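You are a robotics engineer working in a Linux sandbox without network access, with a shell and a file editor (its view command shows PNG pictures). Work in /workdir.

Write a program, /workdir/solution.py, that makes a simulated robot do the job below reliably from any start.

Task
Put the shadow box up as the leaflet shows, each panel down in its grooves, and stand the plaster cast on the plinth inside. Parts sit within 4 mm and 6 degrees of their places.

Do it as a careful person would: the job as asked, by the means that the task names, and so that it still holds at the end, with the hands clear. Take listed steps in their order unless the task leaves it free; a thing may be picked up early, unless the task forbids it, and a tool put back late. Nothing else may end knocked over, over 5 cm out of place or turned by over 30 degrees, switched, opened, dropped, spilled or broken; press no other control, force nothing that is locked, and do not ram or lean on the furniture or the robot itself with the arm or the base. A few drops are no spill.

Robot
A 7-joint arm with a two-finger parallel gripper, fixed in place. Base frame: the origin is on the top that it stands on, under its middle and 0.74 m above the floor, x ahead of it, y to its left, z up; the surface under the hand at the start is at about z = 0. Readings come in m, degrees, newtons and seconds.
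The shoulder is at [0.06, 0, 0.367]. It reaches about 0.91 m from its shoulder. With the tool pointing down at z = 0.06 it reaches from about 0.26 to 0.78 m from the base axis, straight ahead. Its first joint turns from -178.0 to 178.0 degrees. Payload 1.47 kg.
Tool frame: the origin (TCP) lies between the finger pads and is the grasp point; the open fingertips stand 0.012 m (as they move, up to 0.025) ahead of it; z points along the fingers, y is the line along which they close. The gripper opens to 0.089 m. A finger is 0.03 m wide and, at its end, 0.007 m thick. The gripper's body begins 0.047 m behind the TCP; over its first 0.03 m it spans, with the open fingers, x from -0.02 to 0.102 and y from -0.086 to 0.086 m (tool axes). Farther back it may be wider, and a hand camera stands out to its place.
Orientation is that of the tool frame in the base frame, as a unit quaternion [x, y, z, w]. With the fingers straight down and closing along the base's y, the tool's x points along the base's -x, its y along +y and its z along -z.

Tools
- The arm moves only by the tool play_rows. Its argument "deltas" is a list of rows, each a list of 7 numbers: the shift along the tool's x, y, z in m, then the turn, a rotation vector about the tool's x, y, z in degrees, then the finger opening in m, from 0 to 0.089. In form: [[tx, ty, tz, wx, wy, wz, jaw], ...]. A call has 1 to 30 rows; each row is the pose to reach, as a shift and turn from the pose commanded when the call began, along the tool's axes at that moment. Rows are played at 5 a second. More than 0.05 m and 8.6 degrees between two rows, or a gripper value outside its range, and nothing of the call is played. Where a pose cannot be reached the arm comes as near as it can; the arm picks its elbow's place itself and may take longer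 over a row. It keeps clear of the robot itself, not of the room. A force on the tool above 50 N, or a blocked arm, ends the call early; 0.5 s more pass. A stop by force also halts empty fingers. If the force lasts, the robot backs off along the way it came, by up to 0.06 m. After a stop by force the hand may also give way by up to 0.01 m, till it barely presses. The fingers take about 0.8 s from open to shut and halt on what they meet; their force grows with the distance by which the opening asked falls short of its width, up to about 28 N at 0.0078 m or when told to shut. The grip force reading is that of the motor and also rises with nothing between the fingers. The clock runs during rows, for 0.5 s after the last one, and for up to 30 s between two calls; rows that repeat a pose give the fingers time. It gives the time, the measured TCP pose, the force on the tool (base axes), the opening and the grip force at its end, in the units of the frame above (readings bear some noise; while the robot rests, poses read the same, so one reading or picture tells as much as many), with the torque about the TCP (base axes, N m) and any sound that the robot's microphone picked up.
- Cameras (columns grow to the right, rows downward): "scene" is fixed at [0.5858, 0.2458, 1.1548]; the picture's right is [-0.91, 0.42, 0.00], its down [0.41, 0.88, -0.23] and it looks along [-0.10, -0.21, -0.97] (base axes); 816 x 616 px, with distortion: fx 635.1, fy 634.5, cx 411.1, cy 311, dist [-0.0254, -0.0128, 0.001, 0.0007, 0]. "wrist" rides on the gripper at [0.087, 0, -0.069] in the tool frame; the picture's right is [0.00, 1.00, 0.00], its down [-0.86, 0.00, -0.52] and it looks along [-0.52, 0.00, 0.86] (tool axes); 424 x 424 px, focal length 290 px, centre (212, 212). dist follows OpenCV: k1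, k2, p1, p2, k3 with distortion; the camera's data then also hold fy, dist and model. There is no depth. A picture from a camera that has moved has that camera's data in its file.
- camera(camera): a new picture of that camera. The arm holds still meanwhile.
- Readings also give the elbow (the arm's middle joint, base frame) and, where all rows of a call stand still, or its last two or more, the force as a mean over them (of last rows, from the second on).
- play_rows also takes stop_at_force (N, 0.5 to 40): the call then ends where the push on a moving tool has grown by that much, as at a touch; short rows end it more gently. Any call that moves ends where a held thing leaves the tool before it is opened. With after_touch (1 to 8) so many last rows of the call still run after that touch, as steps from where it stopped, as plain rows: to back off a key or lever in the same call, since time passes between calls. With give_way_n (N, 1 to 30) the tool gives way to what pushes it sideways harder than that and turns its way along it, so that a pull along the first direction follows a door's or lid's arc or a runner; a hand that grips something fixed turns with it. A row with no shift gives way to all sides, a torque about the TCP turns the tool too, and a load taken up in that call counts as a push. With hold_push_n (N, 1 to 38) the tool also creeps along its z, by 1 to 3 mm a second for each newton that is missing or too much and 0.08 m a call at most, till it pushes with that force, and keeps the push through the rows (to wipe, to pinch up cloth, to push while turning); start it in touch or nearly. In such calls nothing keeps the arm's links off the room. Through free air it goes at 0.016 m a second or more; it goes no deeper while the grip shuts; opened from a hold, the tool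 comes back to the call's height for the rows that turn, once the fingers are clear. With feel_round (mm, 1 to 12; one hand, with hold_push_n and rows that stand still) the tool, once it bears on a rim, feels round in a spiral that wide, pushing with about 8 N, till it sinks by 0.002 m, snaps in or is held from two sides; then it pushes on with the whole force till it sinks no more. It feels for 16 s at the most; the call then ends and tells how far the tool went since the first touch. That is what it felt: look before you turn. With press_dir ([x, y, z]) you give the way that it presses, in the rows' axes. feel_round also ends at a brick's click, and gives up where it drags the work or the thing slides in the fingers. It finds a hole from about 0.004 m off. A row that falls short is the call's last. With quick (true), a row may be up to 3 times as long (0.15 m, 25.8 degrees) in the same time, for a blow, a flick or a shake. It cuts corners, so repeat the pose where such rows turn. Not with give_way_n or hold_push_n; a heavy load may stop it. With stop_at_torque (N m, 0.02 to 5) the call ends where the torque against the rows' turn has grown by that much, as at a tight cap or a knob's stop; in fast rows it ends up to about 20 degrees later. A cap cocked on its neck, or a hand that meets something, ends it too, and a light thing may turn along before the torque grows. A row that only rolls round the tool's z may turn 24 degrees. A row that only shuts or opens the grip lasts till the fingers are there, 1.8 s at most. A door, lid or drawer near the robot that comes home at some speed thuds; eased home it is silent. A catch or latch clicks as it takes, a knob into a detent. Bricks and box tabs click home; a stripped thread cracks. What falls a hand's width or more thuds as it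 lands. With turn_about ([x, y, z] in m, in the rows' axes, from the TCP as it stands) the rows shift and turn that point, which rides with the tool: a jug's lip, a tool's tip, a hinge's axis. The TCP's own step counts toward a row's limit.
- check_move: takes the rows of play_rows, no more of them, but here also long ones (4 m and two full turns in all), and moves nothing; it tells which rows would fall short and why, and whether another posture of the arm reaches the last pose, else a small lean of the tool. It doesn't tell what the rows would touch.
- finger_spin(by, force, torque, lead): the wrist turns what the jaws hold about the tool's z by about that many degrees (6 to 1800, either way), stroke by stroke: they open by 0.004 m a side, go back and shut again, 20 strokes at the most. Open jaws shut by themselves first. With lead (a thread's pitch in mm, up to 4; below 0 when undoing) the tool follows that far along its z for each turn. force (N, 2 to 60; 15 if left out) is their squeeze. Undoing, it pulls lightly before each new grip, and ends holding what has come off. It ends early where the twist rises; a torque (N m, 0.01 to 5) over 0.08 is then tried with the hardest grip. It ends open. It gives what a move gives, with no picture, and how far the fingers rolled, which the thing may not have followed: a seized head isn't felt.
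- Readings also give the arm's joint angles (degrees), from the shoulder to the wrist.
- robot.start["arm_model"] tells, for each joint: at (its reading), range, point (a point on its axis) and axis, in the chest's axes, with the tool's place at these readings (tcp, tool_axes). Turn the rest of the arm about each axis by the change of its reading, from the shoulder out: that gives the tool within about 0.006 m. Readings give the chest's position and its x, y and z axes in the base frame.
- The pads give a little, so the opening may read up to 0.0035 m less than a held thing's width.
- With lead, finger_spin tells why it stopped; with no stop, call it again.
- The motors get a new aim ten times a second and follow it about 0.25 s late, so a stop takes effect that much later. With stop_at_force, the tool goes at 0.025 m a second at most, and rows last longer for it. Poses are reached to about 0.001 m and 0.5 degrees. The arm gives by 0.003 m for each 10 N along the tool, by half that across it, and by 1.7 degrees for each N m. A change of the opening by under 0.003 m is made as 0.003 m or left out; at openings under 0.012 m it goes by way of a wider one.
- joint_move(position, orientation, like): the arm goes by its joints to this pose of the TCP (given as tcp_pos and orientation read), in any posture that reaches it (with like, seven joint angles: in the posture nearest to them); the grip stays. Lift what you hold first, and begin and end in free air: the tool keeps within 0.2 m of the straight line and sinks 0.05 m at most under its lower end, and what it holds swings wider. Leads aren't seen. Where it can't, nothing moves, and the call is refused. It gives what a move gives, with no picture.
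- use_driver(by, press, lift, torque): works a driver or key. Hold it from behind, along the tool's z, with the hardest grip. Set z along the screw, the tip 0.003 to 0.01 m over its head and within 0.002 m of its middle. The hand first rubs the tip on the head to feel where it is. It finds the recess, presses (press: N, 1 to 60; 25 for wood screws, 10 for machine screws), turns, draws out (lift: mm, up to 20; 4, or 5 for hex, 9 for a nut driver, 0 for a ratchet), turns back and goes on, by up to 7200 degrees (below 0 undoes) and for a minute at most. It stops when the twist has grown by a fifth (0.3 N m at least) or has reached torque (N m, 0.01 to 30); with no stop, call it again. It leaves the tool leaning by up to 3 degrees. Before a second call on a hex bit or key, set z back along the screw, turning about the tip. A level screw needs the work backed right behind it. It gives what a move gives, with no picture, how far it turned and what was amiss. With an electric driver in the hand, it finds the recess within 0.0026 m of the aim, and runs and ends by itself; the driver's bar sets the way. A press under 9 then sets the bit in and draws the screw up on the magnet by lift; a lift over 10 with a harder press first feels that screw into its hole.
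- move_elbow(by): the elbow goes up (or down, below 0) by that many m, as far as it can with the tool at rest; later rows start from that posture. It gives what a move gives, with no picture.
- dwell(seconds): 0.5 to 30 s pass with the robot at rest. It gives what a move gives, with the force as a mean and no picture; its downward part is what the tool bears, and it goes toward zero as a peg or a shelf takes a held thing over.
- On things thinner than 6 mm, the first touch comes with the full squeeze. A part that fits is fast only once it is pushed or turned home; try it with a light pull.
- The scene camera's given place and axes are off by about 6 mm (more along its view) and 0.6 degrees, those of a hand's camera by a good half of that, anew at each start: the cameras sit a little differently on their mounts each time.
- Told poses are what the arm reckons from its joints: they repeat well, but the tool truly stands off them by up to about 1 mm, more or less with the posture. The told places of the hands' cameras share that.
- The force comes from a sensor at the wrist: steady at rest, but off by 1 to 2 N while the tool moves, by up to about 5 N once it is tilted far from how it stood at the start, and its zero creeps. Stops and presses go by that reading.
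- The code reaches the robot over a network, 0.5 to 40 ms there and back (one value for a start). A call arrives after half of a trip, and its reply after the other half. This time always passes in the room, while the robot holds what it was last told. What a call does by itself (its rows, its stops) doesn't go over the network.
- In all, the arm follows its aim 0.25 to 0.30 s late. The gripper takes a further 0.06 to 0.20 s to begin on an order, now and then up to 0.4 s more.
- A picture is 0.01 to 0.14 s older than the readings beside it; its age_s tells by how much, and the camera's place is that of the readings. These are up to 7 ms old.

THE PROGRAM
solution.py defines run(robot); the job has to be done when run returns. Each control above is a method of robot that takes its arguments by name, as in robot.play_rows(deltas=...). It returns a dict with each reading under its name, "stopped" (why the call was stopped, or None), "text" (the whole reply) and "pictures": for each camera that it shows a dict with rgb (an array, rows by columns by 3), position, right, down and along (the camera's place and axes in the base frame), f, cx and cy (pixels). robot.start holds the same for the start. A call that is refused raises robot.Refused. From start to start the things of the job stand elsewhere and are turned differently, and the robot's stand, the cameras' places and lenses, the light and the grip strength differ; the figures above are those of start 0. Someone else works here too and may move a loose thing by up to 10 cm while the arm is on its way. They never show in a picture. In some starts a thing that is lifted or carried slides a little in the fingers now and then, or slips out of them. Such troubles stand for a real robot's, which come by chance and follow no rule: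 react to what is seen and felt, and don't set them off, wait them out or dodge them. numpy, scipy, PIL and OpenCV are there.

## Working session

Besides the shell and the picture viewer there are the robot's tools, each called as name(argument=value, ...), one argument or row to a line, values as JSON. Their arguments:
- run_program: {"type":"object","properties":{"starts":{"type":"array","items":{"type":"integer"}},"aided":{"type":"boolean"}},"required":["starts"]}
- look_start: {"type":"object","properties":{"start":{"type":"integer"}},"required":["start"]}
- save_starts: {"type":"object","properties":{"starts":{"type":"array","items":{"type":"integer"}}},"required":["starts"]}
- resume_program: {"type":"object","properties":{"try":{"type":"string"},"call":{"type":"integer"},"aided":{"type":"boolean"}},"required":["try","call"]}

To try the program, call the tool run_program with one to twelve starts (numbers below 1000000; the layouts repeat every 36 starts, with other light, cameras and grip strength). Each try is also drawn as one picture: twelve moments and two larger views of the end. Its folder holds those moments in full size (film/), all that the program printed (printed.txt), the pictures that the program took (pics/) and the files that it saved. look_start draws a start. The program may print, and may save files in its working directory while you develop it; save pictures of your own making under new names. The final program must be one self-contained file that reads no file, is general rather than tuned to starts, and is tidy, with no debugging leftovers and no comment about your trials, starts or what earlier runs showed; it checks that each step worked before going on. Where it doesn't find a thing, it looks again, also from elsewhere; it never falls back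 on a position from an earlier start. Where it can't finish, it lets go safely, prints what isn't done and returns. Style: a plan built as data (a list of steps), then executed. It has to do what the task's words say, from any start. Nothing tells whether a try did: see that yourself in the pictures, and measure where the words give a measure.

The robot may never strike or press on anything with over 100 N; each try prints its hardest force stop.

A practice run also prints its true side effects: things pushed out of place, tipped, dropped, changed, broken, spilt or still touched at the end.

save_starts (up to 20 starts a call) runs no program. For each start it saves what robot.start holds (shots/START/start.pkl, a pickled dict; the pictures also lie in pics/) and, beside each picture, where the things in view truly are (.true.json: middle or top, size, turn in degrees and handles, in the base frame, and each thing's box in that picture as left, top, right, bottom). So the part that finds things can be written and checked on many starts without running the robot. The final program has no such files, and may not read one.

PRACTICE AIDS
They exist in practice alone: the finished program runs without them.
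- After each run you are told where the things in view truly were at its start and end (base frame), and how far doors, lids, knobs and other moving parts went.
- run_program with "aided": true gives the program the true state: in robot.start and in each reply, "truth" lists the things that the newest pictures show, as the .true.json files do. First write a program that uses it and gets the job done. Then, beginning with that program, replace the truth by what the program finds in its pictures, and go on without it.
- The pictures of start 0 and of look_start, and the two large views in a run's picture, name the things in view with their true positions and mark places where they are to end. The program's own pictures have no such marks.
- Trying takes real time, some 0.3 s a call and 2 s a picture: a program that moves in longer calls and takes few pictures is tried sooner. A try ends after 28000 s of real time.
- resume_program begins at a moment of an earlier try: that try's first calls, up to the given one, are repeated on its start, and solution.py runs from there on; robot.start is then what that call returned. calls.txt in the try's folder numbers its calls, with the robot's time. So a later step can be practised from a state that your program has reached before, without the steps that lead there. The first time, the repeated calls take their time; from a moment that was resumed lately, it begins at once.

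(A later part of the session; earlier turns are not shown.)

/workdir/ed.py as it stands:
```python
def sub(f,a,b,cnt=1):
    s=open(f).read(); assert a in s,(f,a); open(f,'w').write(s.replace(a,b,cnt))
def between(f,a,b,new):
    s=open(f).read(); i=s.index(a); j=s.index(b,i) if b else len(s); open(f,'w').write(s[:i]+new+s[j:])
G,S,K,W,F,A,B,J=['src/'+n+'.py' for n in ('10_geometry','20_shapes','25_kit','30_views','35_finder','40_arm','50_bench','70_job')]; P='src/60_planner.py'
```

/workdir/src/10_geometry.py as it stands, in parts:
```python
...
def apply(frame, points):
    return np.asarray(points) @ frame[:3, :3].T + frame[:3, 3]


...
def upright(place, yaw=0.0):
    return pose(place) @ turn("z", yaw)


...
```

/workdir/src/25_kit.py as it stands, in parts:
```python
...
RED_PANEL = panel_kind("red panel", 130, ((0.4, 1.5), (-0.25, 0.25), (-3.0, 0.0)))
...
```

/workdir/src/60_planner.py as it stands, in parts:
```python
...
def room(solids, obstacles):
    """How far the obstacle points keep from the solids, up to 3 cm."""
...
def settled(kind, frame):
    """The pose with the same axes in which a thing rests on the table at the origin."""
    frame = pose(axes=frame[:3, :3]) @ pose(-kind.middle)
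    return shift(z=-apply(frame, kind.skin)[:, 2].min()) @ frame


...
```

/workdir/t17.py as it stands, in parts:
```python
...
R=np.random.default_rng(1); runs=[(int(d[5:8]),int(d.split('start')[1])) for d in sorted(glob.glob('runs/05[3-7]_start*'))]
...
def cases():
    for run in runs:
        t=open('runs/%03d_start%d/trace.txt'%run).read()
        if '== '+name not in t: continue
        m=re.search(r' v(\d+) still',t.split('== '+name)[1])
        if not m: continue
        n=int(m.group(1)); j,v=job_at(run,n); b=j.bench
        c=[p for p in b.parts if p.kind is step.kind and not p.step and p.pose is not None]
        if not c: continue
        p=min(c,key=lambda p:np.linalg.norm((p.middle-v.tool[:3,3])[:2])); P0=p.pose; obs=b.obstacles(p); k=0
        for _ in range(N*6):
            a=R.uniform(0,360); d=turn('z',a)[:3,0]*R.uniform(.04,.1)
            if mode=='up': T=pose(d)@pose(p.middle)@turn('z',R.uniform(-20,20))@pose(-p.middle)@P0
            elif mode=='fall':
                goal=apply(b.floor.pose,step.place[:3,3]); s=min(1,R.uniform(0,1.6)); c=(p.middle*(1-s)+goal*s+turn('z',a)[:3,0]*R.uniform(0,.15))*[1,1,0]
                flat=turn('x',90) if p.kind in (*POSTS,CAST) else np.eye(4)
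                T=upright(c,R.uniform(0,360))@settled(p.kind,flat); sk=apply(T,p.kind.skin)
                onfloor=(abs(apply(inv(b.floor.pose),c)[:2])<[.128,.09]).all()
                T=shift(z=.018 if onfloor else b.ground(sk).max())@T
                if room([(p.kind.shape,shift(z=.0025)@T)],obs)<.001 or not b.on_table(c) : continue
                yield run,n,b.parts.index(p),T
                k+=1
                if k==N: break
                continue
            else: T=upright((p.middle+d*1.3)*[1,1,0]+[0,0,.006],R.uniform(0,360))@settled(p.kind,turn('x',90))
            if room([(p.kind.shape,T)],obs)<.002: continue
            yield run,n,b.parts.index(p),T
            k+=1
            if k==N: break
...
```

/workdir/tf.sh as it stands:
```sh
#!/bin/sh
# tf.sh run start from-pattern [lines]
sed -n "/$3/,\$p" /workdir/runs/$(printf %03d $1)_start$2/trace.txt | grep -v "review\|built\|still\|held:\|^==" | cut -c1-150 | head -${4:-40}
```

run_program(
  starts=[399,400,401,402,403,404],
)

```text
start 399: the program ran to its end; ended at 542 s after 330 calls; force stops 0; side effects: none; picture: runs/065_start399/film.png
truly, at the start (base frame, m): stage floor middle [0.348, -0.23, 0.014], turned 94.0 degrees; corner post middle [0.454, -0.64, 0.099], turned 93.0 degrees; corner post middle [0.325, -0.647, 0.099], turned 93.0 degrees; end post middle [0.39, -0.643, 0.099], turned 93.0 degrees; end post middle [0.26, -0.651, 0.099], turned 93.0 degrees; back panel middle [0.315, 0.158, 0.083], turned 180.0 degrees; side panel middle [0.315, 0.068, 0.083], turned 180.0 degrees; side panel middle [0.315, -0.022, 0.083], turned 180.0 degrees; tie rail middle [0.323, -0.589, 0.011], turned 2.0 degrees; tie rail middle [0.402, -0.518, 0.011],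 turned 171.0 degrees; roof shade middle [0.324, -0.453, 0.017], turned -177.0 degrees; turning plinth middle [0.494, -0.07, 0.016], turned 179.0 degrees; plaster cast middle [0.493, 0.163, 0.052], turned -102.0 degrees; parts board middle [0.355, 0.07, 0.014], turned 90.0 degrees
truly, at the end (base frame, m): stage floor middle [0.348, -0.23, 0.014], turned 94.0 degrees; corner post middle [0.268, -0.125, 0.096], turned 4.0 degrees; corner post middle [0.284, -0.345, 0.096], turned 95.0 degrees; end post middle [0.412, -0.115, 0.096], turned -86.0 degrees; end post middle [0.428, -0.334, 0.096], turned -86.0 degrees; back panel middle [0.276, -0.235, 0.093], turned 94.0 degrees; side panel middle [0.356, -0.339, 0.093], turned -175.0 degrees; side panel middle [0.339, -0.12, 0.093], turned -176.0 degrees; tie rail middle [0.34, -0.121, 0.173], turned -176.0 degrees; tie rail middle [0.355, -0.34, 0.173], turned -176.0 degrees; roof shade middle [0.292, -0.235, 0.181], turned 94.0 degrees; turning plinth middle [0.36, -0.229, 0.029], turned -2.0 degrees; plaster cast middle [0.359, -0.228, 0.08], turned -8.0 degrees; parts board middle [0.355, 0.07, 0.014], turned 90.0 degrees; leaflet middle [-0.023, -0.434, 0.133], turned 90.0 degrees

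start 400: the program ran to its end; ended at 481 s after 295 calls; force stops 0; side effects: none; picture: runs/065_start400/film.png
truly, at the start (base frame, m): stage floor middle [0.339, -0.246, 0.014], turned 12.0 degrees; corner post middle [0.459, -0.667, 0.099], turned 82.0 degrees; corner post middle [0.331, -0.648, 0.099], turned 82.0 degrees; end post middle [0.395, -0.658, 0.099], turned 82.0 degrees; end post middle [0.266, -0.639, 0.099], turned 82.0 degrees; back panel middle [0.327, 0.139, 0.083], turned 178.0 degrees; side panel middle [0.324, 0.049, 0.083], turned 178.0 degrees; side panel middle [0.322, -0.041, 0.083], turned 178.0 degrees; tie rail middle [0.201, -0.657, 0.011], turned -82.0 degrees; tie rail middle [0.335, -0.578, 0.011], turned -180.0 degrees; roof shade middle [0.368, -0.458, 0.017], turned 172.0 degrees; turning plinth middle [0.485, 0.055, 0.017], turned -39.0 degrees; plaster cast middle [0.508, 0.162, 0.052], turned -72.0 degrees; parts board middle [0.364, 0.05, 0.014], turned 88.0 degrees
truly, at the end (base frame, m): stage floor middle [0.339, -0.246, 0.014], turned 12.0 degrees; corner post middle [0.432, -0.153, 0.096], turned -78.0 degrees; corner post middle [0.217, -0.198, 0.096], turned 11.0 degrees; end post middle [0.462, -0.293, 0.096], turned -168.0 degrees; end post middle [0.246, -0.339, 0.096], turned -167.0 degrees; back panel middle [0.325, -0.176, 0.093], turned -168.0 degrees; side panel middle [0.231, -0.269, 0.093], turned 102.0 degrees; side panel middle [0.447, -0.224, 0.093], turned -78.0 degrees; tie rail middle [0.447, -0.223, 0.173], turned -78.0 degrees; tie rail middle [0.231, -0.269, 0.173], turned 102.0 degrees; roof shade middle [0.328, -0.191, 0.181], turned 12.0 degrees; turning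 plinth middle [0.341, -0.258, 0.029], turned -176.0 degrees; plaster cast middle [0.341, -0.258, 0.08], turned -60.0 degrees; parts board middle [0.364, 0.05, 0.014], turned 88.0 degrees

start 401: the program ran to its end; ended at 513 s after 322 calls; force stops 0; side effects: none; picture: runs/065_start401/film.png
truly, at the start (base frame, m): stage floor middle [0.383, -0.239, 0.014], turned -172.0 degrees; corner post middle [0.451, -0.616, 0.099], turned 94.0 degrees; corner post middle [0.321, -0.624, 0.099], turned 94.0 degrees; end post middle [0.386, -0.62, 0.099], turned 94.0 degrees; end post middle [0.256, -0.628, 0.099], turned 94.0 degrees; back panel middle [0.32, 0.151, 0.083], turned 179.0 degrees; side panel middle [0.318, 0.061, 0.083], turned 179.0 degrees; side panel middle [0.316, -0.029, 0.083], turned 179.0 degrees; tie rail middle [0.347, -0.56, 0.011], turned -176.0 degrees; tie rail middle [0.208, -0.641, 0.011], turned 98.0 degrees; roof shade middle [0.319, -0.429, 0.017], turned -176.0 degrees; turning plinth middle [0.523, -0.026, 0.015], turned -78.0 degrees; plaster cast middle [0.44, 0.066, 0.052], turned 124.0 degrees; parts board middle [0.325, -0.519, 0.011], turned 94.0 degrees
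truly, at the end (base frame, m): stage floor middle [0.383, -0.239, 0.014], turned -172.0 degrees; corner post middle [0.285, -0.327, 0.096], turned 97.0 degrees; corner post middle [0.503, -0.294, 0.096], turned -171.0 degrees; end post middle [0.263, -0.184, 0.096], turned 9.0 degrees; end post middle [0.481, -0.152, 0.096], turned 9.0 degrees; back panel middle [0.395, -0.311, 0.093], turned 9.0 degrees; side panel middle [0.492, -0.223, 0.093], turned 99.0 degrees; side panel middle [0.274, -0.256, 0.093], turned 99.0 degrees; tie rail middle [0.493, -0.223, 0.173], turned 99.0 degrees; tie rail middle [0.274, -0.256, 0.173], turned -82.0 degrees; roof shade middle [0.392, -0.294, 0.181], turned -171.0 degrees; turning plinth middle [0.381, -0.227, 0.029], turned -125.0 degrees; plaster cast middle [0.381, -0.228, 0.08], turned -33.0 degrees; parts board middle [0.325, -0.519, 0.011], turned 94.0 degrees

start 402: the program ran to its end; ended at 475 s after 293 calls; force stops 0; side effects: none; picture: runs/065_start402/film.png
truly, at the start (base frame, m): stage floor middle [0.368, -0.227, 0.014], turned -23.0 degrees; corner post middle [0.492, -0.634, 0.099], turned 90.0 degrees; corner post middle [0.362, -0.633, 0.099], turned 90.0 degrees; end post middle [0.427, -0.634, 0.099], turned 90.0 degrees; end post middle [0.297, -0.633, 0.099], turned 90.0 degrees; back panel middle [0.33, 0.152, 0.083], turned 179.0 degrees; side panel middle [0.329, 0.062, 0.083], turned 179.0 degrees; side panel middle [0.328, -0.028, 0.083], turned 179.0 degrees; tie rail middle [0.363, -0.572, 0.011], turned 165.0 degrees; tie rail middle [0.393, -0.516, 0.011], turned 180.0 degrees; roof shade middle [0.373, -0.439, 0.017], turned 180.0 degrees; turning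 plinth middle [0.456, -0.028, 0.017], turned -143.0 degrees; plaster cast middle [0.501, 0.117, 0.052], turned -31.0 degrees; leaflet middle [-0.014, -0.441, 0.133], turned 106.0 degrees; parts board middle [0.373, -0.529, 0.011], turned 90.0 degrees
truly, at the end (base frame, m): stage floor middle [0.368, -0.227, 0.014], turned -23.0 degrees; corner post middle [0.497, -0.204, 0.096], turned -112.0 degrees; corner post middle [0.294, -0.118, 0.096], turned -24.0 degrees; end post middle [0.441, -0.337, 0.096], turned 156.0 degrees; end post middle [0.238, -0.25, 0.096], turned 157.0 degrees; back panel middle [0.396, -0.162, 0.093], turned 157.0 degrees; side panel middle [0.266, -0.184, 0.093], turned 67.0 degrees; side panel middle [0.469, -0.271, 0.093], turned -113.0 degrees; tie rail middle [0.267, -0.185, 0.173], turned -113.0 degrees; tie rail middle [0.469, -0.271, 0.173], turned -113.0 degrees; roof shade middle [0.39, -0.176, 0.181], turned -23.0 degrees; turning plinth middle [0.363, -0.238, 0.029], turned 180.0 degrees; plaster cast middle [0.363, -0.239, 0.08], turned -54.0 degrees; parts board middle [0.369, 0.063, 0.014], turned 89.0 degrees

start 403: the program ran to its end; ended at 468 s after 288 calls; force stops 0; side effects: none; picture: runs/065_start403/film.png
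truly, at the start (base frame, m): stage floor middle [0.422, -0.228, 0.014], turned -67.0 degrees; corner post middle [0.47, -0.644, 0.099], turned 97.0 degrees; corner post middle [0.341, -0.659, 0.099], turned 97.0 degrees; end post middle [0.406, -0.652, 0.099], turned 97.0 degrees; end post middle [0.277, -0.667, 0.099], turned 97.0 degrees; back panel middle [0.315, 0.158, 0.083], turned 180.0 degrees; side panel middle [0.315, 0.068, 0.083], turned 180.0 degrees; side panel middle [0.315, -0.022, 0.083], turned 180.0 degrees; tie rail middle [0.387, -0.598, 0.011], turned 20.0 degrees; tie rail middle [0.357, -0.538, 0.011], turned -173.0 degrees; roof shade middle [0.328, -0.465, 0.017], turned -173.0 degrees; turning plinth middle [0.519, 0.059, 0.016], turned -29.0 degrees; plaster cast middle [0.49, 0.179, 0.052], turned -123.0 degrees; parts board middle [0.355, 0.07, 0.014], turned 90.0 degrees
truly, at the end (base frame, m): stage floor middle [0.422, -0.228, 0.014], turned -67.0 degrees; corner post middle [0.531, -0.301, 0.096], turned -157.0 degrees; corner post middle [0.445, -0.098, 0.096], turned -67.0 degrees; end post middle [0.398, -0.358, 0.096], turned 114.0 degrees; end post middle [0.312, -0.155, 0.096], turned 113.0 degrees; back panel middle [0.488, -0.2, 0.093], turned 113.0 degrees; side panel middle [0.379, -0.126, 0.093], turned -157.0 degrees; side panel middle [0.464, -0.329, 0.093], turned -157.0 degrees; tie rail middle [0.465, -0.33, 0.173], turned 23.0 degrees; tie rail middle [0.379, -0.127, 0.173], turned -157.0 degrees; roof shade middle [0.474, -0.207, 0.181], turned -67.0 degrees; turning plinth middle [0.411, -0.233, 0.029], turned 86.0 degrees; plaster cast middle [0.411, -0.232, 0.08], turned 170.0 degrees

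start 404: the program ran to its end; ended at 485 s after 292 calls; force stops 0; side effects: none; picture: runs/065_start404/film.png
truly, at the start (base frame, m): stage floor middle [0.419, -0.174, 0.014], turned 83.0 degrees; corner post middle [0.497, -0.574, 0.099], turned 92.0 degrees; corner post middle [0.367, -0.578, 0.099], turned 92.0 degrees; end post middle [0.432, -0.576, 0.099], turned 92.0 degrees; end post middle [0.302, -0.58, 0.099], turned 92.0 degrees; back panel middle [0.315, 0.208, 0.083], turned 180.0 degrees; side panel middle [0.315, 0.118, 0.083], turned 180.0 degrees; side panel middle [0.315, 0.028, 0.083], turned 180.0 degrees; tie rail middle [0.347, -0.509, 0.011], turned 180.0 degrees; tie rail middle [0.393, -0.459, 0.011], turned -178.0 degrees; roof shade middle [0.371, -0.384, 0.017], turned -178.0 degrees; turning plinth middle [0.492, 0.098, 0.017], turned 135.0 degrees; plaster cast middle [0.345, 0.17, 0.052], turned -176.0 degrees; parts board middle [0.355, 0.12, 0.014], turned 90.0 degrees
truly, at the end (base frame, m): stage floor middle [0.419, -0.174, 0.014], turned 83.0 degrees; corner post middle [0.361, -0.057, 0.096], turned -6.0 degrees; corner post middle [0.336, -0.275, 0.096], turned 83.0 degrees; end post middle [0.479, -0.291, 0.096], turned -96.0 degrees; end post middle [0.504, -0.073, 0.096], turned -97.0 degrees; back panel middle [0.348, -0.166, 0.093], turned 83.0 degrees; side panel middle [0.408, -0.284, 0.093], turned -7.0 degrees; side panel middle [0.433, -0.065, 0.093], turned 174.0 degrees; tie rail middle [0.433, -0.066, 0.173], turned 173.0 degrees; tie rail middle [0.407, -0.284, 0.173], turned -6.0 degrees; roof shade middle [0.364, -0.169, 0.181], turned 84.0 degrees; turning plinth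 middle [0.431, -0.176, 0.029], turned 159.0 degrees; plaster cast middle [0.431, -0.176, 0.08], turned -77.0 degrees; parts board middle [0.355, 0.12, 0.014], turned 90.0 degrees
```

```bash
cd /workdir; export OMP_NUM_THREADS=1 OPENBLAS_NUM_THREADS=1; for d in 056_start368 065_start404 052_start348 061_start384 054_start358 064_start394 055_start357 064_start393; do echo $d $(grep -m1 "find: cast" runs/$d/trace.txt | cut -c1-70) '|' $(sed -n '/== plaster/,$p' runs/$d/trace.txt | grep -m1 "choose" | cut -c1-90); done
```

```text
056_start368 t46 v12 find: cast 1.0825 [346.14 167.38 98.77 -0.93 -0.59 -4.86] | t234 v32 choose: 2.7972 [ 0. 0. -3. 127.28 127.28 0. ] 0.0460 True
065_start404 t45 v12 find: cast 1.0962 [345.34 167.36 97.16 -1.7 -1.54 -5.51] | t240 v32 choose: 3.5592 [ 0. 0. -3. 127.28 127.28 0. ] 0.0460 True
052_start348 t43 v12 find: cast 1.1141 [300.78 121.02 96.61 1.2 -0.68 -7.83] | t293 v36 choose: 7.8238 [ 0. 0. -3. 127.28 127.28 0. ] 0.0460 True
061_start384 t46 v12 find: cast 1.1620 [300.83 118.72 95.6 0.37 -1.15 12.31] | t282 v39 choose: 7.6914 [ 0. 0. -3. 127.28 127.28 0. ] 0.0460 True
054_start358 t48 v12 find: cast 0.9590 [ 78.3 299.33 95.9 -0.9 0.52 6.35] | t258 v32 choose: 3.4301 [ 0. 0. -3. 68.88 166.3 0. ] 0.0460 True
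064_start394 t44 v12 find: cast 1.0802 [ 76.18 299.12 97.81 1.61 -1.28 8.28] | t252 v33 choose: 4.3120 [ 0. 0. -3. 68.88 166.3 0. ] 0.0460 True
055_start357 t45 v12 find: cast 1.1084 [292.92 157.39 96.83 0.89 0.11 -10.35] | t314 v41 choose: 5.1241 [ 0. 0. -3. 127.28 127.28 0. ] 0.0460 True
064_start393 t44 v12 find: cast 1.0920 [295.77 157.66 96.71 1.37 0.52 9.09] | t258 v33 choose: 5.1628 [ 0. 0. -3. 127.28 127.28 0. ] 0.0460 True
```

```bash
cd /workdir; export OMP_NUM_THREADS=1 OPENBLAS_NUM_THREADS=1; cat > tmp/e.py <<'EOF'
import sys; sys.path.insert(0,'.')
from ed import *
sub('t17.py',"            elif mode=='fall':","""            elif mode=='lane':
                red=[q for q in b.parts if q.kind is RED_PANEL][0].pose; c=apply(red,[R.uniform(-.11,.11),R.uniform(-.13,.13),0])
                T=upright((*c[:2],.006))@settled(p.kind,np.eye(4))
                if room([(p.kind.shape,T)],obs)<.008: continue
            elif mode=='fall':""")
EOF
python tmp/e.py; timeout 578 python t17.py "plaster cast" lane 3
```

```text
plaster cast lane 1 of 73 {(2, True): 51, (10, True): 5, (6, True): 4, (0, True): 9, ' NONE': 1, (8, True): 1, (5, True): 1, (9, True): 1} 339s slowest 20.7
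```

```bash
cd /workdir; export OMP_NUM_THREADS=1 OPENBLAS_NUM_THREADS=1; (python t17.py "right tie rail" fall 4; python t17.py "right tie rail" fall 4 x; python t17.py "roof shade" fall 3;  python t17.py "roof shade" fall 3 x; python t17.py "plaster cast" fall 4; python t17.py "plaster cast" fall 4 x;  python t17.py plinth fall 2;  python t17.py plinth fall 2 x) > tmp/mc.txt 2>&1 &
sleep 2; echo started
```

```text
started
```

run_program(
  starts=[405,406,407,408,409,410],
)

```text
start 405: the program ran to its end; ended at 527 s after 224 calls; force stops 0; side effects: none; picture: runs/066_start405/film.png
truly, at the start (base frame, m): stage floor middle [0.379, -0.108, 0.014], turned 18.0 degrees; corner post middle [0.448, -0.532, 0.099], turned 85.0 degrees; corner post middle [0.319, -0.52, 0.099], turned 85.0 degrees; end post middle [0.384, -0.526, 0.099], turned 85.0 degrees; end post middle [0.254, -0.514, 0.099], turned 85.0 degrees; back panel middle [0.315, 0.258, 0.083], turned 180.0 degrees; side panel middle [0.315, 0.168, 0.083], turned 180.0 degrees; side panel middle [0.315, 0.078, 0.083], turned 180.0 degrees; tie rail middle [0.32, -0.466, 0.011], turned -3.0 degrees; tie rail middle [0.36, -0.405, 0.011], turned 175.0 degrees; roof shade middle [0.347, -0.328, 0.017], turned 175.0 degrees; turning plinth middle [0.504, 0.166, 0.017], turned 67.0 degrees; plaster cast middle [0.489, 0.287, 0.052], turned -148.0 degrees; parts board middle [0.355, 0.17, 0.014], turned 90.0 degrees
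truly, at the end (base frame, m): stage floor middle [0.379, -0.108, 0.014], turned 18.0 degrees; corner post middle [0.448, -0.532, 0.099], turned 85.0 degrees; corner post middle [0.252, -0.074, 0.096], turned 19.0 degrees; end post middle [0.384, -0.526, 0.099], turned 85.0 degrees; end post middle [0.254, -0.514, 0.099], turned 85.0 degrees; back panel middle [0.315, 0.258, 0.083], turned 180.0 degrees; side panel middle [0.315, 0.168, 0.083], turned 180.0 degrees; side panel middle [0.315, 0.078, 0.083], turned 180.0 degrees; tie rail middle [0.32, -0.466, 0.011], turned -3.0 degrees; tie rail middle [0.36, -0.405, 0.011], turned 175.0 degrees; roof shade middle [0.347, -0.328, 0.017], turned 175.0 degrees; turning plinth middle [0.504, 0.166, 0.017], turned 67.0 degrees; plaster cast middle [0.489, 0.287, 0.052], turned -148.0 degrees
back right post: there is no way to take the corner post
back right post: there is no way to take the corner post
back right post: there is no way to take the corner post
back right post: there is no way to take the corner post
back right post: there is no way to take the corner post
back right post: there is no way to take the corner post
back right post: there is no way to take the corner post
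back right post: there is no way to take the corner post
back right post: there is no way to take the corner post
back right post: there is no way to take the corner post
back right post: the corner post isn't where it was
back right post: the corner post has been moved
stopped: the back right post couldn't be fitted
not done: back right post
not done: front left post
not done: front right post
not done: plinth
not done: plaster cast
not done: back panel
not done: red panel
not done: white panel
not done: left tie rail
not done: right tie rail
not done: roof shade

start 406: the program ran to its end; ended at 593 s after 363 calls; force stops 0; side effects: none; picture: runs/066_start406/film.png
truly, at the start (base frame, m): stage floor middle [0.331, 0.145, 0.014], turned 28.0 degrees; corner post middle [0.709, -0.044, 0.099], turned 146.0 degrees; corner post middle [0.636, -0.151, 0.099], turned 146.0 degrees; end post middle [0.673, -0.098, 0.099], turned 146.0 degrees; end post middle [0.599, -0.205, 0.099], turned 146.0 degrees; back panel middle [0.04, 0.405, 0.083], turned -135.0 degrees; side panel middle [0.104, 0.341, 0.083], turned -135.0 degrees; side panel middle [0.168, 0.278, 0.083], turned -135.0 degrees; tie rail middle [0.638, -0.027, 0.011], turned -131.0 degrees; tie rail middle [0.555, -0.06, 0.011], turned -124.0 degrees; roof shade middle [0.481, -0.034, 0.017], turned -124.0 degrees; turning plinth middle [0.308, 0.429, 0.015], turned -128.0 degrees; plaster cast middle [0.26, 0.361, 0.052], turned 127.0 degrees; parts board middle [0.131, 0.371, 0.014], turned 135.0 degrees
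truly, at the end (base frame, m): stage floor middle [0.331, 0.145, 0.014], turned 28.0 degrees; corner post middle [0.2, 0.158, 0.096], turned 29.0 degrees; corner post middle [0.395, 0.261, 0.096], turned -62.0 degrees; end post middle [0.267, 0.031, 0.096], turned -152.0 degrees; end post middle [0.462, 0.133, 0.096], turned -152.0 degrees; side panel middle [0.234, 0.095, 0.093], turned 118.0 degrees; side panel middle [0.429, 0.196, 0.093], turned -62.0 degrees; tie rail middle [0.235, 0.094, 0.173], turned 118.0 degrees; tie rail middle [0.429, 0.198, 0.173], turned -62.0 degrees; roof shade middle [0.306, 0.196, 0.181], turned 27.0 degrees; turning plinth middle [0.337, 0.135, 0.029], turned -26.0 degrees; plaster cast middle [0.337, 0.135, 0.08], turned 156.0 degrees; parts board middle [0.13, 0.37, 0.014], turned 134.0 degrees
red panel: the red panel slipped out of the fingers

start 407: the program ran to its end; ended at 501 s after 311 calls; force stops 0; side effects: none; picture: runs/066_start407/film.png
truly, at the start (base frame, m): stage floor middle [0.449, 0.089, 0.014], turned -123.0 degrees; corner post middle [0.806, -0.102, 0.099], turned 140.0 degrees; corner post middle [0.722, -0.201, 0.099], turned 140.0 degrees; end post middle [0.764, -0.152, 0.099], turned 140.0 degrees; end post middle [0.681, -0.251, 0.099], turned 140.0 degrees; back panel middle [0.135, 0.348, 0.083], turned -142.0 degrees; side panel middle [0.191, 0.278, 0.083], turned -142.0 degrees; side panel middle [0.247, 0.207, 0.083], turned -142.0 degrees; tie rail middle [0.713, -0.099, 0.011], turned 41.0 degrees; tie rail middle [0.58, -0.167, 0.011], turned 44.0 degrees; roof shade middle [0.58, -0.069, 0.017], turned -130.0 degrees; turning plinth middle [0.399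, 0.305, 0.017], turned 57.0 degrees; plaster cast middle [0.273, 0.34, 0.052], turned -56.0 degrees; leaflet middle [0.337, -0.355, 0.133], turned 120.0 degrees; parts board middle [0.649, -0.127, 0.011], turned 140.0 degrees
truly, at the end (base frame, m): stage floor middle [0.449, 0.089, 0.014], turned -123.0 degrees; corner post middle [0.45, -0.043, 0.096], turned 147.0 degrees; corner post middle [0.569, 0.142, 0.096], turned -123.0 degrees; end post middle [0.329, 0.035, 0.096], turned 58.0 degrees; end post middle [0.448, 0.221, 0.096], turned 58.0 degrees; back panel middle [0.51, 0.05, 0.093], turned 57.0 degrees; side panel middle [0.509, 0.182, 0.093], turned 147.0 degrees; tie rail middle [0.509, 0.181, 0.173], turned -33.0 degrees; tie rail middle [0.39, -0.003, 0.173], turned -33.0 degrees; roof shade middle [0.497, 0.058, 0.181], turned -123.0 degrees; turning plinth middle [0.439, 0.096, 0.029], turned 114.0 degrees; plaster cast middle [0.44, 0.096, 0.08], turned -72.0 degrees; parts board middle [0.649, -0.127, 0.011], turned 140.0 degrees
left tie rail: the fingers met something on their way to the tie rail

start 408: the program ran to its end; ended at 482 s after 293 calls; force stops 0; side effects: none; picture: runs/066_start408/film.png
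truly, at the start (base frame, m): stage floor middle [0.392, -0.164, 0.014], turned -92.0 degrees; corner post middle [0.484, -0.593, 0.099], turned 91.0 degrees; corner post middle [0.354, -0.596, 0.099], turned 91.0 degrees; end post middle [0.419, -0.594, 0.099], turned 91.0 degrees; end post middle [0.289, -0.597, 0.099], turned 91.0 degrees; back panel middle [0.315, 0.208, 0.083], turned 180.0 degrees; side panel middle [0.315, 0.118, 0.083], turned 180.0 degrees; side panel middle [0.315, 0.028, 0.083], turned 180.0 degrees; tie rail middle [0.383, -0.533, 0.011], turned -179.0 degrees; tie rail middle [0.203, -0.556, 0.01], turned 60.0 degrees; roof shade middle [0.36, -0.401, 0.017], turned -179.0 degrees; turning plinth middle [0.525, 0.091, 0.015], turned -53.0 degrees; plaster cast middle [0.467, 0.184, 0.052], turned 169.0 degrees; parts board middle [0.355, 0.12, 0.014], turned 90.0 degrees
truly, at the end (base frame, m): stage floor middle [0.392, -0.164, 0.014], turned -92.0 degrees; corner post middle [0.46, -0.277, 0.096], turned 177.0 degrees; corner post middle [0.468, -0.058, 0.096], turned -91.0 degrees; end post middle [0.324, -0.052, 0.096], turned 88.0 degrees; end post middle [0.316, -0.272, 0.096], turned 88.0 degrees; back panel middle [0.464, -0.168, 0.093], turned 88.0 degrees; side panel middle [0.397, -0.055, 0.093], turned 178.0 degrees; side panel middle [0.388, -0.274, 0.093], turned 178.0 degrees; tie rail middle [0.396, -0.055, 0.173], turned 178.0 degrees; tie rail middle [0.387, -0.274, 0.173], turned -2.0 degrees; roof shade middle [0.449, -0.168, 0.181], turned -92.0 degrees; turning plinth middle [0.381, -0.164, 0.029], turned -144.0 degrees; plaster cast middle [0.381, -0.164, 0.08], turned -44.0 degrees

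start 409: the program ran to its end; ended at 473 s after 291 calls; force stops 0; side effects: none; picture: runs/066_start409/film.png
truly, at the start (base frame, m): stage floor middle [0.439, 0.111, 0.014], turned 87.0 degrees; corner post middle [0.793, -0.144, 0.099], turned 130.0 degrees; corner post middle [0.693, -0.228, 0.099], turned 130.0 degrees; end post middle [0.743, -0.186, 0.099], turned 130.0 degrees; end post middle [0.643, -0.269, 0.099], turned 130.0 degrees; back panel middle [0.114, 0.343, 0.083], turned -134.0 degrees; side panel middle [0.179, 0.28, 0.083], turned -134.0 degrees; side panel middle [0.243, 0.217, 0.083], turned -134.0 degrees; tie rail middle [0.579, -0.245, 0.011], turned -133.0 degrees; tie rail middle [0.544, -0.212, 0.011], turned 41.0 degrees; roof shade middle [0.576, -0.072, 0.017], turned -140.0 degrees; turning plinth middle [0.378, 0.34, 0.017], turned 146.0 degrees; plaster cast middle [0.228, 0.443, 0.052], turned 59.0 degrees; parts board middle [0.205, 0.31, 0.014], turned 136.0 degrees
truly, at the end (base frame, m): stage floor middle [0.439, 0.111, 0.014], turned 87.0 degrees; corner post middle [0.373, 0.225, 0.096], turned -3.0 degrees; corner post middle [0.361, 0.005, 0.096], turned 86.0 degrees; end post middle [0.517, 0.217, 0.096], turned -93.0 degrees; end post middle [0.505, -0.003, 0.096], turned -93.0 degrees; back panel middle [0.367, 0.115, 0.093], turned -93.0 degrees; side panel middle [0.446, 0.22, 0.093], turned -3.0 degrees; tie rail middle [0.444, 0.221, 0.173], turned -3.0 degrees; tie rail middle [0.433, 0.001, 0.173], turned -3.0 degrees; roof shade middle [0.384, 0.114, 0.181], turned 87.0 degrees; turning plinth middle [0.451, 0.11, 0.029], turned 37.0 degrees; plaster cast middle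 [0.451, 0.11, 0.08], turned 146.0 degrees; parts board middle [0.205, 0.31, 0.014], turned 136.0 degrees

start 410: the program ran to its end; ended at 550 s after 345 calls; force stops 0; side effects: none; picture: runs/066_start410/film.png
truly, at the start (base frame, m): stage floor middle [0.427, 0.089, 0.014], turned -38.0 degrees; corner post middle [0.787, -0.12, 0.099], turned 135.0 degrees; corner post middle [0.695, -0.212, 0.099], turned 135.0 degrees; end post middle [0.741, -0.166, 0.099], turned 135.0 degrees; end post middle [0.649, -0.258, 0.099], turned 135.0 degrees; back panel middle [0.115, 0.359, 0.083], turned -141.0 degrees; side panel middle [0.171, 0.289, 0.083], turned -141.0 degrees; side panel middle [0.228, 0.219, 0.083], turned -141.0 degrees; tie rail middle [0.662, -0.187, 0.011], turned -132.0 degrees; tie rail middle [0.595, -0.325, 0.01], turned 123.0 degrees; roof shade middle [0.564, -0.068, 0.017], turned -135.0 degrees; turning plinth middle [0.368, 0.32, 0.017], turned 53.0 degrees; plaster cast middle [0.26, 0.372, 0.052], turned -54.0 degrees; parts board middle [0.201, 0.316, 0.014], turned 129.0 degrees
truly, at the end (base frame, m): stage floor middle [0.427, 0.089, 0.014], turned -38.0 degrees; corner post middle [0.558, 0.077, 0.096], turned -129.0 degrees; corner post middle [0.386, 0.214, 0.096], turned -36.0 degrees; end post middle [0.469, -0.036, 0.096], turned 141.0 degrees; end post middle [0.296, 0.101, 0.096], turned 141.0 degrees; back panel middle [0.473, 0.146, 0.093], turned 141.0 degrees; side panel middle [0.341, 0.158, 0.093], turned -128.0 degrees; side panel middle [0.514, 0.021, 0.093], turned -128.0 degrees; tie rail middle [0.514, 0.021, 0.173], turned -128.0 degrees; tie rail middle [0.342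, 0.158, 0.173], turned -128.0 degrees; roof shade middle [0.463, 0.133, 0.181], turned -38.0 degrees; turning plinth middle [0.42, 0.08, 0.029], turned 105.0 degrees; plaster cast middle [0.42, 0.079, 0.08], turned -94.0 degrees; parts board middle [0.201, 0.316, 0.014], turned 129.0 degrees
red panel: the red panel isn't where it was
right tie rail: the fingers met something on their way to the tie rail
```

```bash
cd /workdir; cat tmp/mc.txt
```

```text
right tie rail fall 4 of 64 {(2, True): 9, (0, True): 33, ' drag70 ok': 2, (9, False): 1, (11, False): 1, (1, True): 11, (13, False): 1, (10, False): 1, (12, False): 3, ' drag30 ok': 2} 68s slowest 4.9
(53, 349) [ 382. -231.   23.] gap -0  drag70 ok
(53, 354) [276. 175.  23.] gap -0  drag70 ok
(56, 369) [ 441. -200.    5.] gap 4  drag30 ok
(56, 369) [ 429. -205.    5.] gap 3  drag30 ok
right tie rail fall 4 of 4 {' drag70 ok': 2, ' drag30 ok': 2} 46s slowest 9.8
roof shade fall 1 of 20 {(0, True): 1, (1, True): 14, (12, False): 1, (11, False): 1, (2, True): 1, ' drag30 ok': 1, (13, False): 1} 62s slowest 31.2
(57, 371) [571.  21.   9.] gap 1  drag30 ok
roof shade fall 1 of 1 {' drag30 ok': 1} 39s slowest 32.4
plaster cast fall 12 of 108 {(17, False): 4, (10, True): 5, ' drag30 ok': 6, (15, False): 6, (12, False): 14, (5, True): 1, (3, True): 21, (13, False): 9, (20, False): 4, (16, False): 13, (4, True): 4, ' NONE': 4, ' drag70 ok': 1, (22, False): 1, (19, False): 2, ' drag30 NONE': 1, (6, True): 1, (11, False): 1, (14, False): 5, (21, False): 1, (11, True): 2, (2, True): 1, (18, False): 1} 527s slowest 42.0
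(53, 349) [ 314. -121.   41.] gap -0  drag30 ok
(53, 349) [ 307. -109.   41.] gap -0  drag30 ok
(54, 355) [250. 104.  29.] gap 1  NONE
(54, 355) [362. 111.  29.] gap 7  drag70 ok
(54, 358) [248. 200.  29.] gap 14  drag30 ok
(54, 358) [123. 325.  29.] gap 5  NONE
(54, 359) [197.  44.  29.] gap 7  NONE
(54, 359) [210. -45.  29.] gap 8  drag30 ok
(55, 355) [323.  29.  29.] gap 5  NONE
(55, 357) [228.   3.  29.] gap 15  drag30 NONE
(55, 361) [310. 232.  29.] gap 11  drag30 ok
(55, 362) [313. 215.  29.] gap 17  drag30 ok
plaster cast fall 12 of 12 {' drag30 ok': 6, ' NONE': 4, ' drag70 ok': 1, ' drag30 NONE': 1} 196s slowest 31.3
```

```bash
cd /workdir && ls && ./tf.sh 66 405 "" 90 | cut -c1-260
```

```text
__pycache__
cam.py
cfg.sh
dev.py
devhead.py
drops.py
ed.py
ev.sh
exp1.py
exp2.py
exp3.py
exp4.py
exp5.py
exp6.py
exp7.py
exp8.py
exphead.py
final.py
lg.py
lib0.py
mk.sh
mkresume.py
mont.py
o.png
pics
runs
shots
sm.py
solution.py
src
start0
t1.py
t10.py
t11.py
t12.py
t13.py
t14.py
t15.py
t16.py
t17.py
t18.py
t2.py
t3.py
t3.sh
t4.py
t5.py
t6.py
t7.py
t8.py
t9.py
tf.sh
tmp
tr.py
truthfind.pysed: -e expression #1, char 0: no previous regular expression
```

```bash
cd /workdir && wc -l src/*.py && cat tf.sh t11.py && ls runs/066_start405 runs/066_start405/pics | head -60
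```

```text
    90 src/10_geometry.py
   192 src/20_shapes.py
   228 src/25_kit.py
   258 src/30_views.py
   165 src/35_finder.py
   226 src/40_arm.py
   189 src/50_bench.py
   232 src/60_planner.py
   542 src/70_job.py
  2122 total
#!/bin/sh
# tf.sh run start from-pattern [lines]
sed -n "/$3/,\$p" /workdir/runs/$(printf %03d $1)_start$2/trace.txt | grep -v "review\|built\|still\|held:\|^==" | cut -c1-150 | head -${4:-40}
from dev import *
import sys
run=(int(sys.argv[1]),int(sys.argv[2])); ns=list(map(int,sys.argv[3:]))
ims=[]
for n in ns:
    v=V(run,n); ims.append(overlay(v,[(k.shape,T) for k,T,s,h in v.parts if k in KIT],scale=1.6))
while len(ims)%3: ims.append(np.zeros_like(ims[0]))
cv2.imwrite('o.png',np.vstack([np.hstack(ims[i:i+3]) for i in range(0,len(ims),3)]))
runs/066_start405:
calls.txt
film
film.png
log.pkl
pics
printed.txt
solution.py
trace.txt
v000.pkl
v001.pkl
v002.pkl
v003.pkl
v004.pkl
v005.pkl
v006.pkl
v007.pkl
v008.pkl
v009.pkl
v010.pkl
v011.pkl
v012.pkl
v013.pkl
v014.pkl
v015.pkl
v016.pkl
v017.pkl
v018.pkl
v019.pkl
v020.pkl
v021.pkl
v022.pkl
v023.pkl
v024.pkl
v025.pkl
v026.pkl
v027.pkl
v028.pkl
v029.pkl
v030.pkl
v031.pkl
v032.pkl
v033.pkl
v034.pkl
v035.pkl
v036.pkl
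v037.pkl
v038.pkl
v039.pkl
v040.pkl
v041.pkl
v042.pkl
v043.pkl
v044.pkl
v045.pkl
v046.pkl
v047.pkl
v048.pkl
v049.pkl
v050.pkl
```

```bash
cd /workdir && cut -c1-220 runs/066_start405/trace.txt | head -120
```

```text
  t9 v2 find: stage floor 1.4358 [ 381.59 -109.66 18.3 1.15 1.44 18.1 ]
  t26 v6 cal: share 0.80 sup 1529 [ 1.26 0.03 0.73 -0.09 -0.27 -0.05] [np.float64(0.8), np.float64(0.8), np.float64(0.8), np.float64(0.8), np.float64(0.8), np.float64(0.8), np.float64(0.8), np.float64(0.8), np.float64(0.
  t46 v12 find: leaflet 0.6629 [ 401.93 -490.74 261.06 25.28 -23.42 -87.34]
  t46 v12 find: red panel 1.5273 [314.1 165.56 157.4 1.32 0.76 0.74]
  t46 v12    fit: share 0.61 sup 226 [314.17 166.04 157. 1.88 -0.02 -0.1 ]
  t46 v12 find: back panel 0.8885 [315. 257.57 158.09 1.26 0.67 0.37]
  t46 v12    fit: share 0.56 sup 169 [314.01 256.61 156.95 1.62 0.06 0.01]
  t46 v12 find: white panel 2.7112 [315.57 76.87 158.25 1.14 0.8 0.25]
  t46 v12    fit: share 0.71 sup 432 [314.26 76.15 157.33 2.02 0.13 0.05]
  t46 v12 find: end post 1.8655 [ 383.49 -525.33 171.52 0.22 -1.08 83.49]
  t46 v12    fit: share 0.86 sup 72 [ 383.55 -524.54 171.48 -0.26 0.18 84.02]
  t46 v12 find: end post 1.4456 [ 254.04 -513.07 171.68 0.53 -0.13 82.35]
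  t46 v12    fit: share 0.82 sup 63 [ 254.14 -512.15 171.02 -0.11 -0.27 -96.73]
  t46 v12 find: corner post 1.4556 [ 319.06 -519.66 169.39 0.21 0.3 -7.38]
  t46 v12    fit: share 0.85 sup 60 [ 318.91 -518.75 170.44 -0.13 -0.05 84.51]
  t46 v12 find: corner post 0.8257 [ 443.65 -529.46 172. -0.46 -1.86 -0.86]
  t46 v12    fit: share 0.93 sup 110 [ 448.22 -530.57 171.79 -0.14 0.05 85.33]
  t46 v12 find: roof shade 2.7917 [ 347.06 -328.28 18.75 0.27 -1.94 174.17]
  t46 v12    fit: share 0.75 sup 487 [ 347.31 -327.06 19.87 0.87 -0.39 174.29]
  t46 v12 find: tie rail 1.8204 [ 360.45 -407.03 16.92 -0.44 1.39 173.74]
  t46 v12    fit: share 0.94 sup 168 [ 359.93 -403.92 16.62 0.55 1.2 174.58]
  t46 v12 find: tie rail 1.7445 [ 318.02 -466.15 15.64 1.37 -2.37 -5.55]
  t46 v12    fit: share 0.94 sup 121 [ 319.95 -464.52 15.54 0.42 -0.86 -3.47]
  t46 v12 find: plinth 1.7601 [505.42 164.98 26.99 -0.69 -1.87 4.83]
  t46 v12    fit: share 0.79 sup 105 [503.2 167.55 26.64 0.59 -0.51 5.95]
  t46 v12 find: cast 1.5898 [489.92 288.8 97.27 -0.16 -0.33 0.39]
  t46 v12    fit: share 0.73 sup 39 [488.39 289.05 97.8 -1.12 0.59 -0.17]
  t46 v12 board: [ 338.36 -415.53 0. 0. 0. 84.81] [0.13 0.16]
  t46 v12 board: [352.5 172.5 0. 0. 0. 90. ] [0.13 0.16]
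== back left post
  t46 v12 choose: 6.0553 [ 0. 0. -20. -0. -150. -0.] 0.0400 True
  t81 v13 still: share 0.78 sup 55 [ 0.53 -0.02 -0.16 -0.04 0.04 0.23]
  t81 v13 pick: share 0.85 sup 56 [ 0.62 -0.04 -2.55 -0.29 0.24 0.45]
  t84 v14 still: share 0.78 sup 56 [ 0.15 0.19 0.13 0.09 -0.14 -0.26]
  t84 v14 pick: share 0.81 sup 110 [ 0.04 0.14 0.65 0.24 -0.3 -0.34]
  t88 v14 grip: 0.0239 [0.2, 0.1, 0.1]
  t90 v14 lift: 0.0239 0.7000
  t95 v15 held: share 0.82 sup 118 [ 0.64 0.09 0.17 -0.3 0.54 0.13]
  t95 v15 ways: 50 [50, 50, 50, 13, 2, -2, 49, 50, 50, 4, 2, 1]
  t95 v15 slid: share 0.82 sup 118 [ 0.66 0.1 0.17 -0.32 0.54 0.12] 50
  t95 v15 built: share 0.93 sup 78 [ 0.4 -0.19 -0. 0. 0. -0.02]
  t102 v15 down: [ 0.95  0.41 -0.92] [0.1, 0.2, 0.4] True
  t105 v16 pick: share 0.74 sup 61 [ 0.75 -0.08 -0.55 -0.23 0.01 0.1 ]
== back right post
  t105 v16 choose: inf None None None
  t112 v17 still: share 0.82 sup 7 [-0.19 1.76 -0. 0.01 0. 0.17]
  t112 v17 pick: share 0.88 sup 5 [-0.12 1.68 -0.09 0.03 -0.1 1.4 ]
  t112 v17 choose: inf None None None
back right post: there is no way to take the corner post
== back right post
  t120 v20 review: red panel share 0.00 sup 0 [0. 0. 0. 0. 0. 0.]
  t120 v20 review: back panel share 0.00 sup 0 [0. 0. 0. 0. 0. 0.]
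  t120 v20 review: white panel share 0.00 sup 0 [0. 0. 0. 0. 0. 0.]
  t120 v20 review: end post share 0.84 sup 59 [ 0.2 -0.24 -0.14 -0.05 -0.02 0.24]
  t120 v20 review: end post share 0.76 sup 49 [ 0.1 0.33 -0.07 -0.02 0.27 0.4 ]
  t120 v20 review: roof shade share 0.69 sup 84 [ 0.15 -0.93 -0.51 -0. 0.33 0.37]
  t120 v20 review: tie rail share 0.91 sup 56 [-0.44 -0.36 -0.27 -0.09 0.07 0.16]
  t120 v20 review: tie rail share 0.97 sup 86 [ 0.29 0.3 0.19 -0.02 0.15 -0. ]
  t120 v20 review: plinth share 0.00 sup 0 [0. 0. 0. 0. 0. 0.]
  t120 v20 review: cast share 0.00 sup 0 [0. 0. 0. 0. 0. 0.]
  t120 v20 find: corner post 0.6403 [ 430.14 -533.8 157.35 19.98 -11.73 -78.54]
  t120 v20    fit: share 0.42 sup 22 [ 432.59 -530.57 158.51 -11.95 -18.56 99.22]
== back right post
  t120 v20 choose: inf None None None
  t126 v21 still: share 0.00 sup 0 [ 0. 0. 0. -0. -0. 0.]
  t126 v21 pick: share 0.49 sup 28 [-0.38 -8.18 -1.72 0.96 1.17 -2.77]
  t126 v21 choose: inf None None None
back right post: there is no way to take the corner post
== back right post
  t143 v24 review: red panel share 0.00 sup 0 [0. 0. 0. 0. 0. 0.]
  t143 v24 review: back panel share 0.00 sup 0 [0. 0. 0. 0. 0. 0.]
  t143 v24 review: white panel share 0.84 sup 2 [-0.42 0.73 0.15 0.12 0.03 0.19]
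  t143 v24 review: end post share 0.84 sup 56 [-0.12 -0.16 0.29 0.02 -0.29 0.05]
  t143 v24 review: end post share 0.77 sup 47 [ 0.37 0.4 0.37 -0.03 0.09 -0. ]
  t143 v24 review: roof shade share 0.64 sup 104 [ 0.29 -0.42 -1.25 0.1 0.61 0.1 ]
  t143 v24 review: tie rail share 0.94 sup 56 [-0.51 0.29 0.15 -0.12 0.01 0.08]
  t143 v24 review: tie rail share 0.96 sup 83 [ 0.33 -0.21 0.95 0.05 0.13 0.03]
  t143 v24 review: plinth share 0.00 sup 0 [0. 0. 0. 0. 0. 0.]
  t143 v24 review: cast share 0.00 sup 0 [0. 0. 0. 0. 0. 0.]
  t143 v24 find: corner post 0.5864 [ 427.29 -534.72 161.56 18.52 -10.59 -78.49]
  t143 v24    fit: share 0.52 sup 29 [ 437.78 -530.71 165.61 -9.06 -13.85 100.43]
== back right post
  t143 v24 choose: inf None None None
  t150 v25 still: share 0.00 sup 0 [0. 0. 0. 0. 0. 0.]
  t150 v25 pick: share 0.49 sup 56 [ 0.51 -12.95 -2.01 3.47 0.31 -1.69]
  t150 v25 choose: inf None None None
  t150 v25 drag: [ 463.59 -525.25 215.21 177.26 -0.04 31.26] [  0.05 100.     0.  ]
  t177 v26 still: share 0.00 sup 0 [-5.65 9.54 1.88 -0.09 -0.25 -0.5 ]
  t177 v26 pick: share 0.48 sup 60 [-0.01 0.48 0.62 0.86 0.11 -0.18]
== back right post
  t192 v29 review: red panel share 0.00 sup 0 [0. 0. 0. 0. 0. 0.]
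  t192 v29 review: back panel share 0.00 sup 0 [0. 0. 0. 0. 0. 0.]
  t192 v29 review: white panel share 0.00 sup 0 [0. 0. 0. 0. 0. 0.]
  t192 v29 review: end post share 0.83 sup 59 [-0.01 0.01 -0.86 0.08 -0.18 0.42]
  t192 v29 review: end post share 0.75 sup 48 [ 0.33 0.17 -0.52 -0.11 0.22 0.2 ]
  t192 v29 review: roof shade share 0.65 sup 105 [ 0.44 -0.85 -1.2 0.02 0.69 0.22]
  t192 v29 review: tie rail share 0.92 sup 56 [-0.11 -0.28 -0.7 -0.09 0.19 0.16]
  t192 v29 review: tie rail share 0.97 sup 86 [-0.19 0.2 -0.29 -0.03 0.11 0. ]
  t192 v29 review: plinth share 0.00 sup 0 [0. 0. 0. 0. 0. 0.]
  t192 v29 review: cast share 0.00 sup 0 [0. 0. 0. 0. 0. 0.]
  t192 v29 find: corner post 0.5837 [ 445.16 -530.16 160.69 14.14 -9.97 -81.14]
  t192 v29    fit: share 0.52 sup 52 [ 450.12 -527.79 164.54 18.34 4.34 -170.71]
== back right post
  t192 v29 choose: inf None None None
  t199 v30 still: share 0.24 sup 13 [-0.05 7.95 0.27 -0.06 -0. 0.07]
  t199 v30 pick: share 0.49 sup 56 [ 0.53 -0.59 0.68 0.28 -1.35 2.42]
  t199 v30 choose: inf None None None
  t199 v30 drag: [ 462.65 -525.06 213.39 177.09 -1.56 31.23] [ 0.88 49.99  0.  ]
  t223 v31 still: share 0.31 sup 29 [-10.27 7.98 -1.84 0.11 -0.03 -0.61]
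  t223 v31 pick: share 0.48 sup 44 [ 3.39 0.78 0.1 -0.3 0.79 -0.74]
== back right post
  t239 v34 review: red panel share 0.00 sup 0 [0. 0. 0. 0. 0. 0.]
  t239 v34 review: back panel share 0.00 sup 0 [0. 0. 0. 0. 0. 0.]
  t239 v34 review: white panel share 0.00 sup 0 [0. 0. 0. 0. 0. 0.]
  t239 v34 review: end post share 0.81 sup 58 [-0.63 -0.21 -1.74 -0.08 0.14 0.51]
  t239 v34 review: end post share 0.74 sup 47 [ 0.65 0.05 -0.89 -0.04 0.26 0.28]
  t239 v34 review: roof shade share 0.77 sup 83 [ 0.11 -0.78 -0.56 -0.22 0.55 0.02]
  t239 v34 review: tie rail share 0.77 sup 56 [-0.28 -0.01 -0.92 -0.06 0.24 0.29]
  t239 v34 review: tie rail share 0.90 sup 88 [-0.14 -0.36 -1.73 -0.03 0.14 -0.03]
  t239 v34 review: plinth share 0.00 sup 0 [0. 0. 0. 0. 0. 0.]
```

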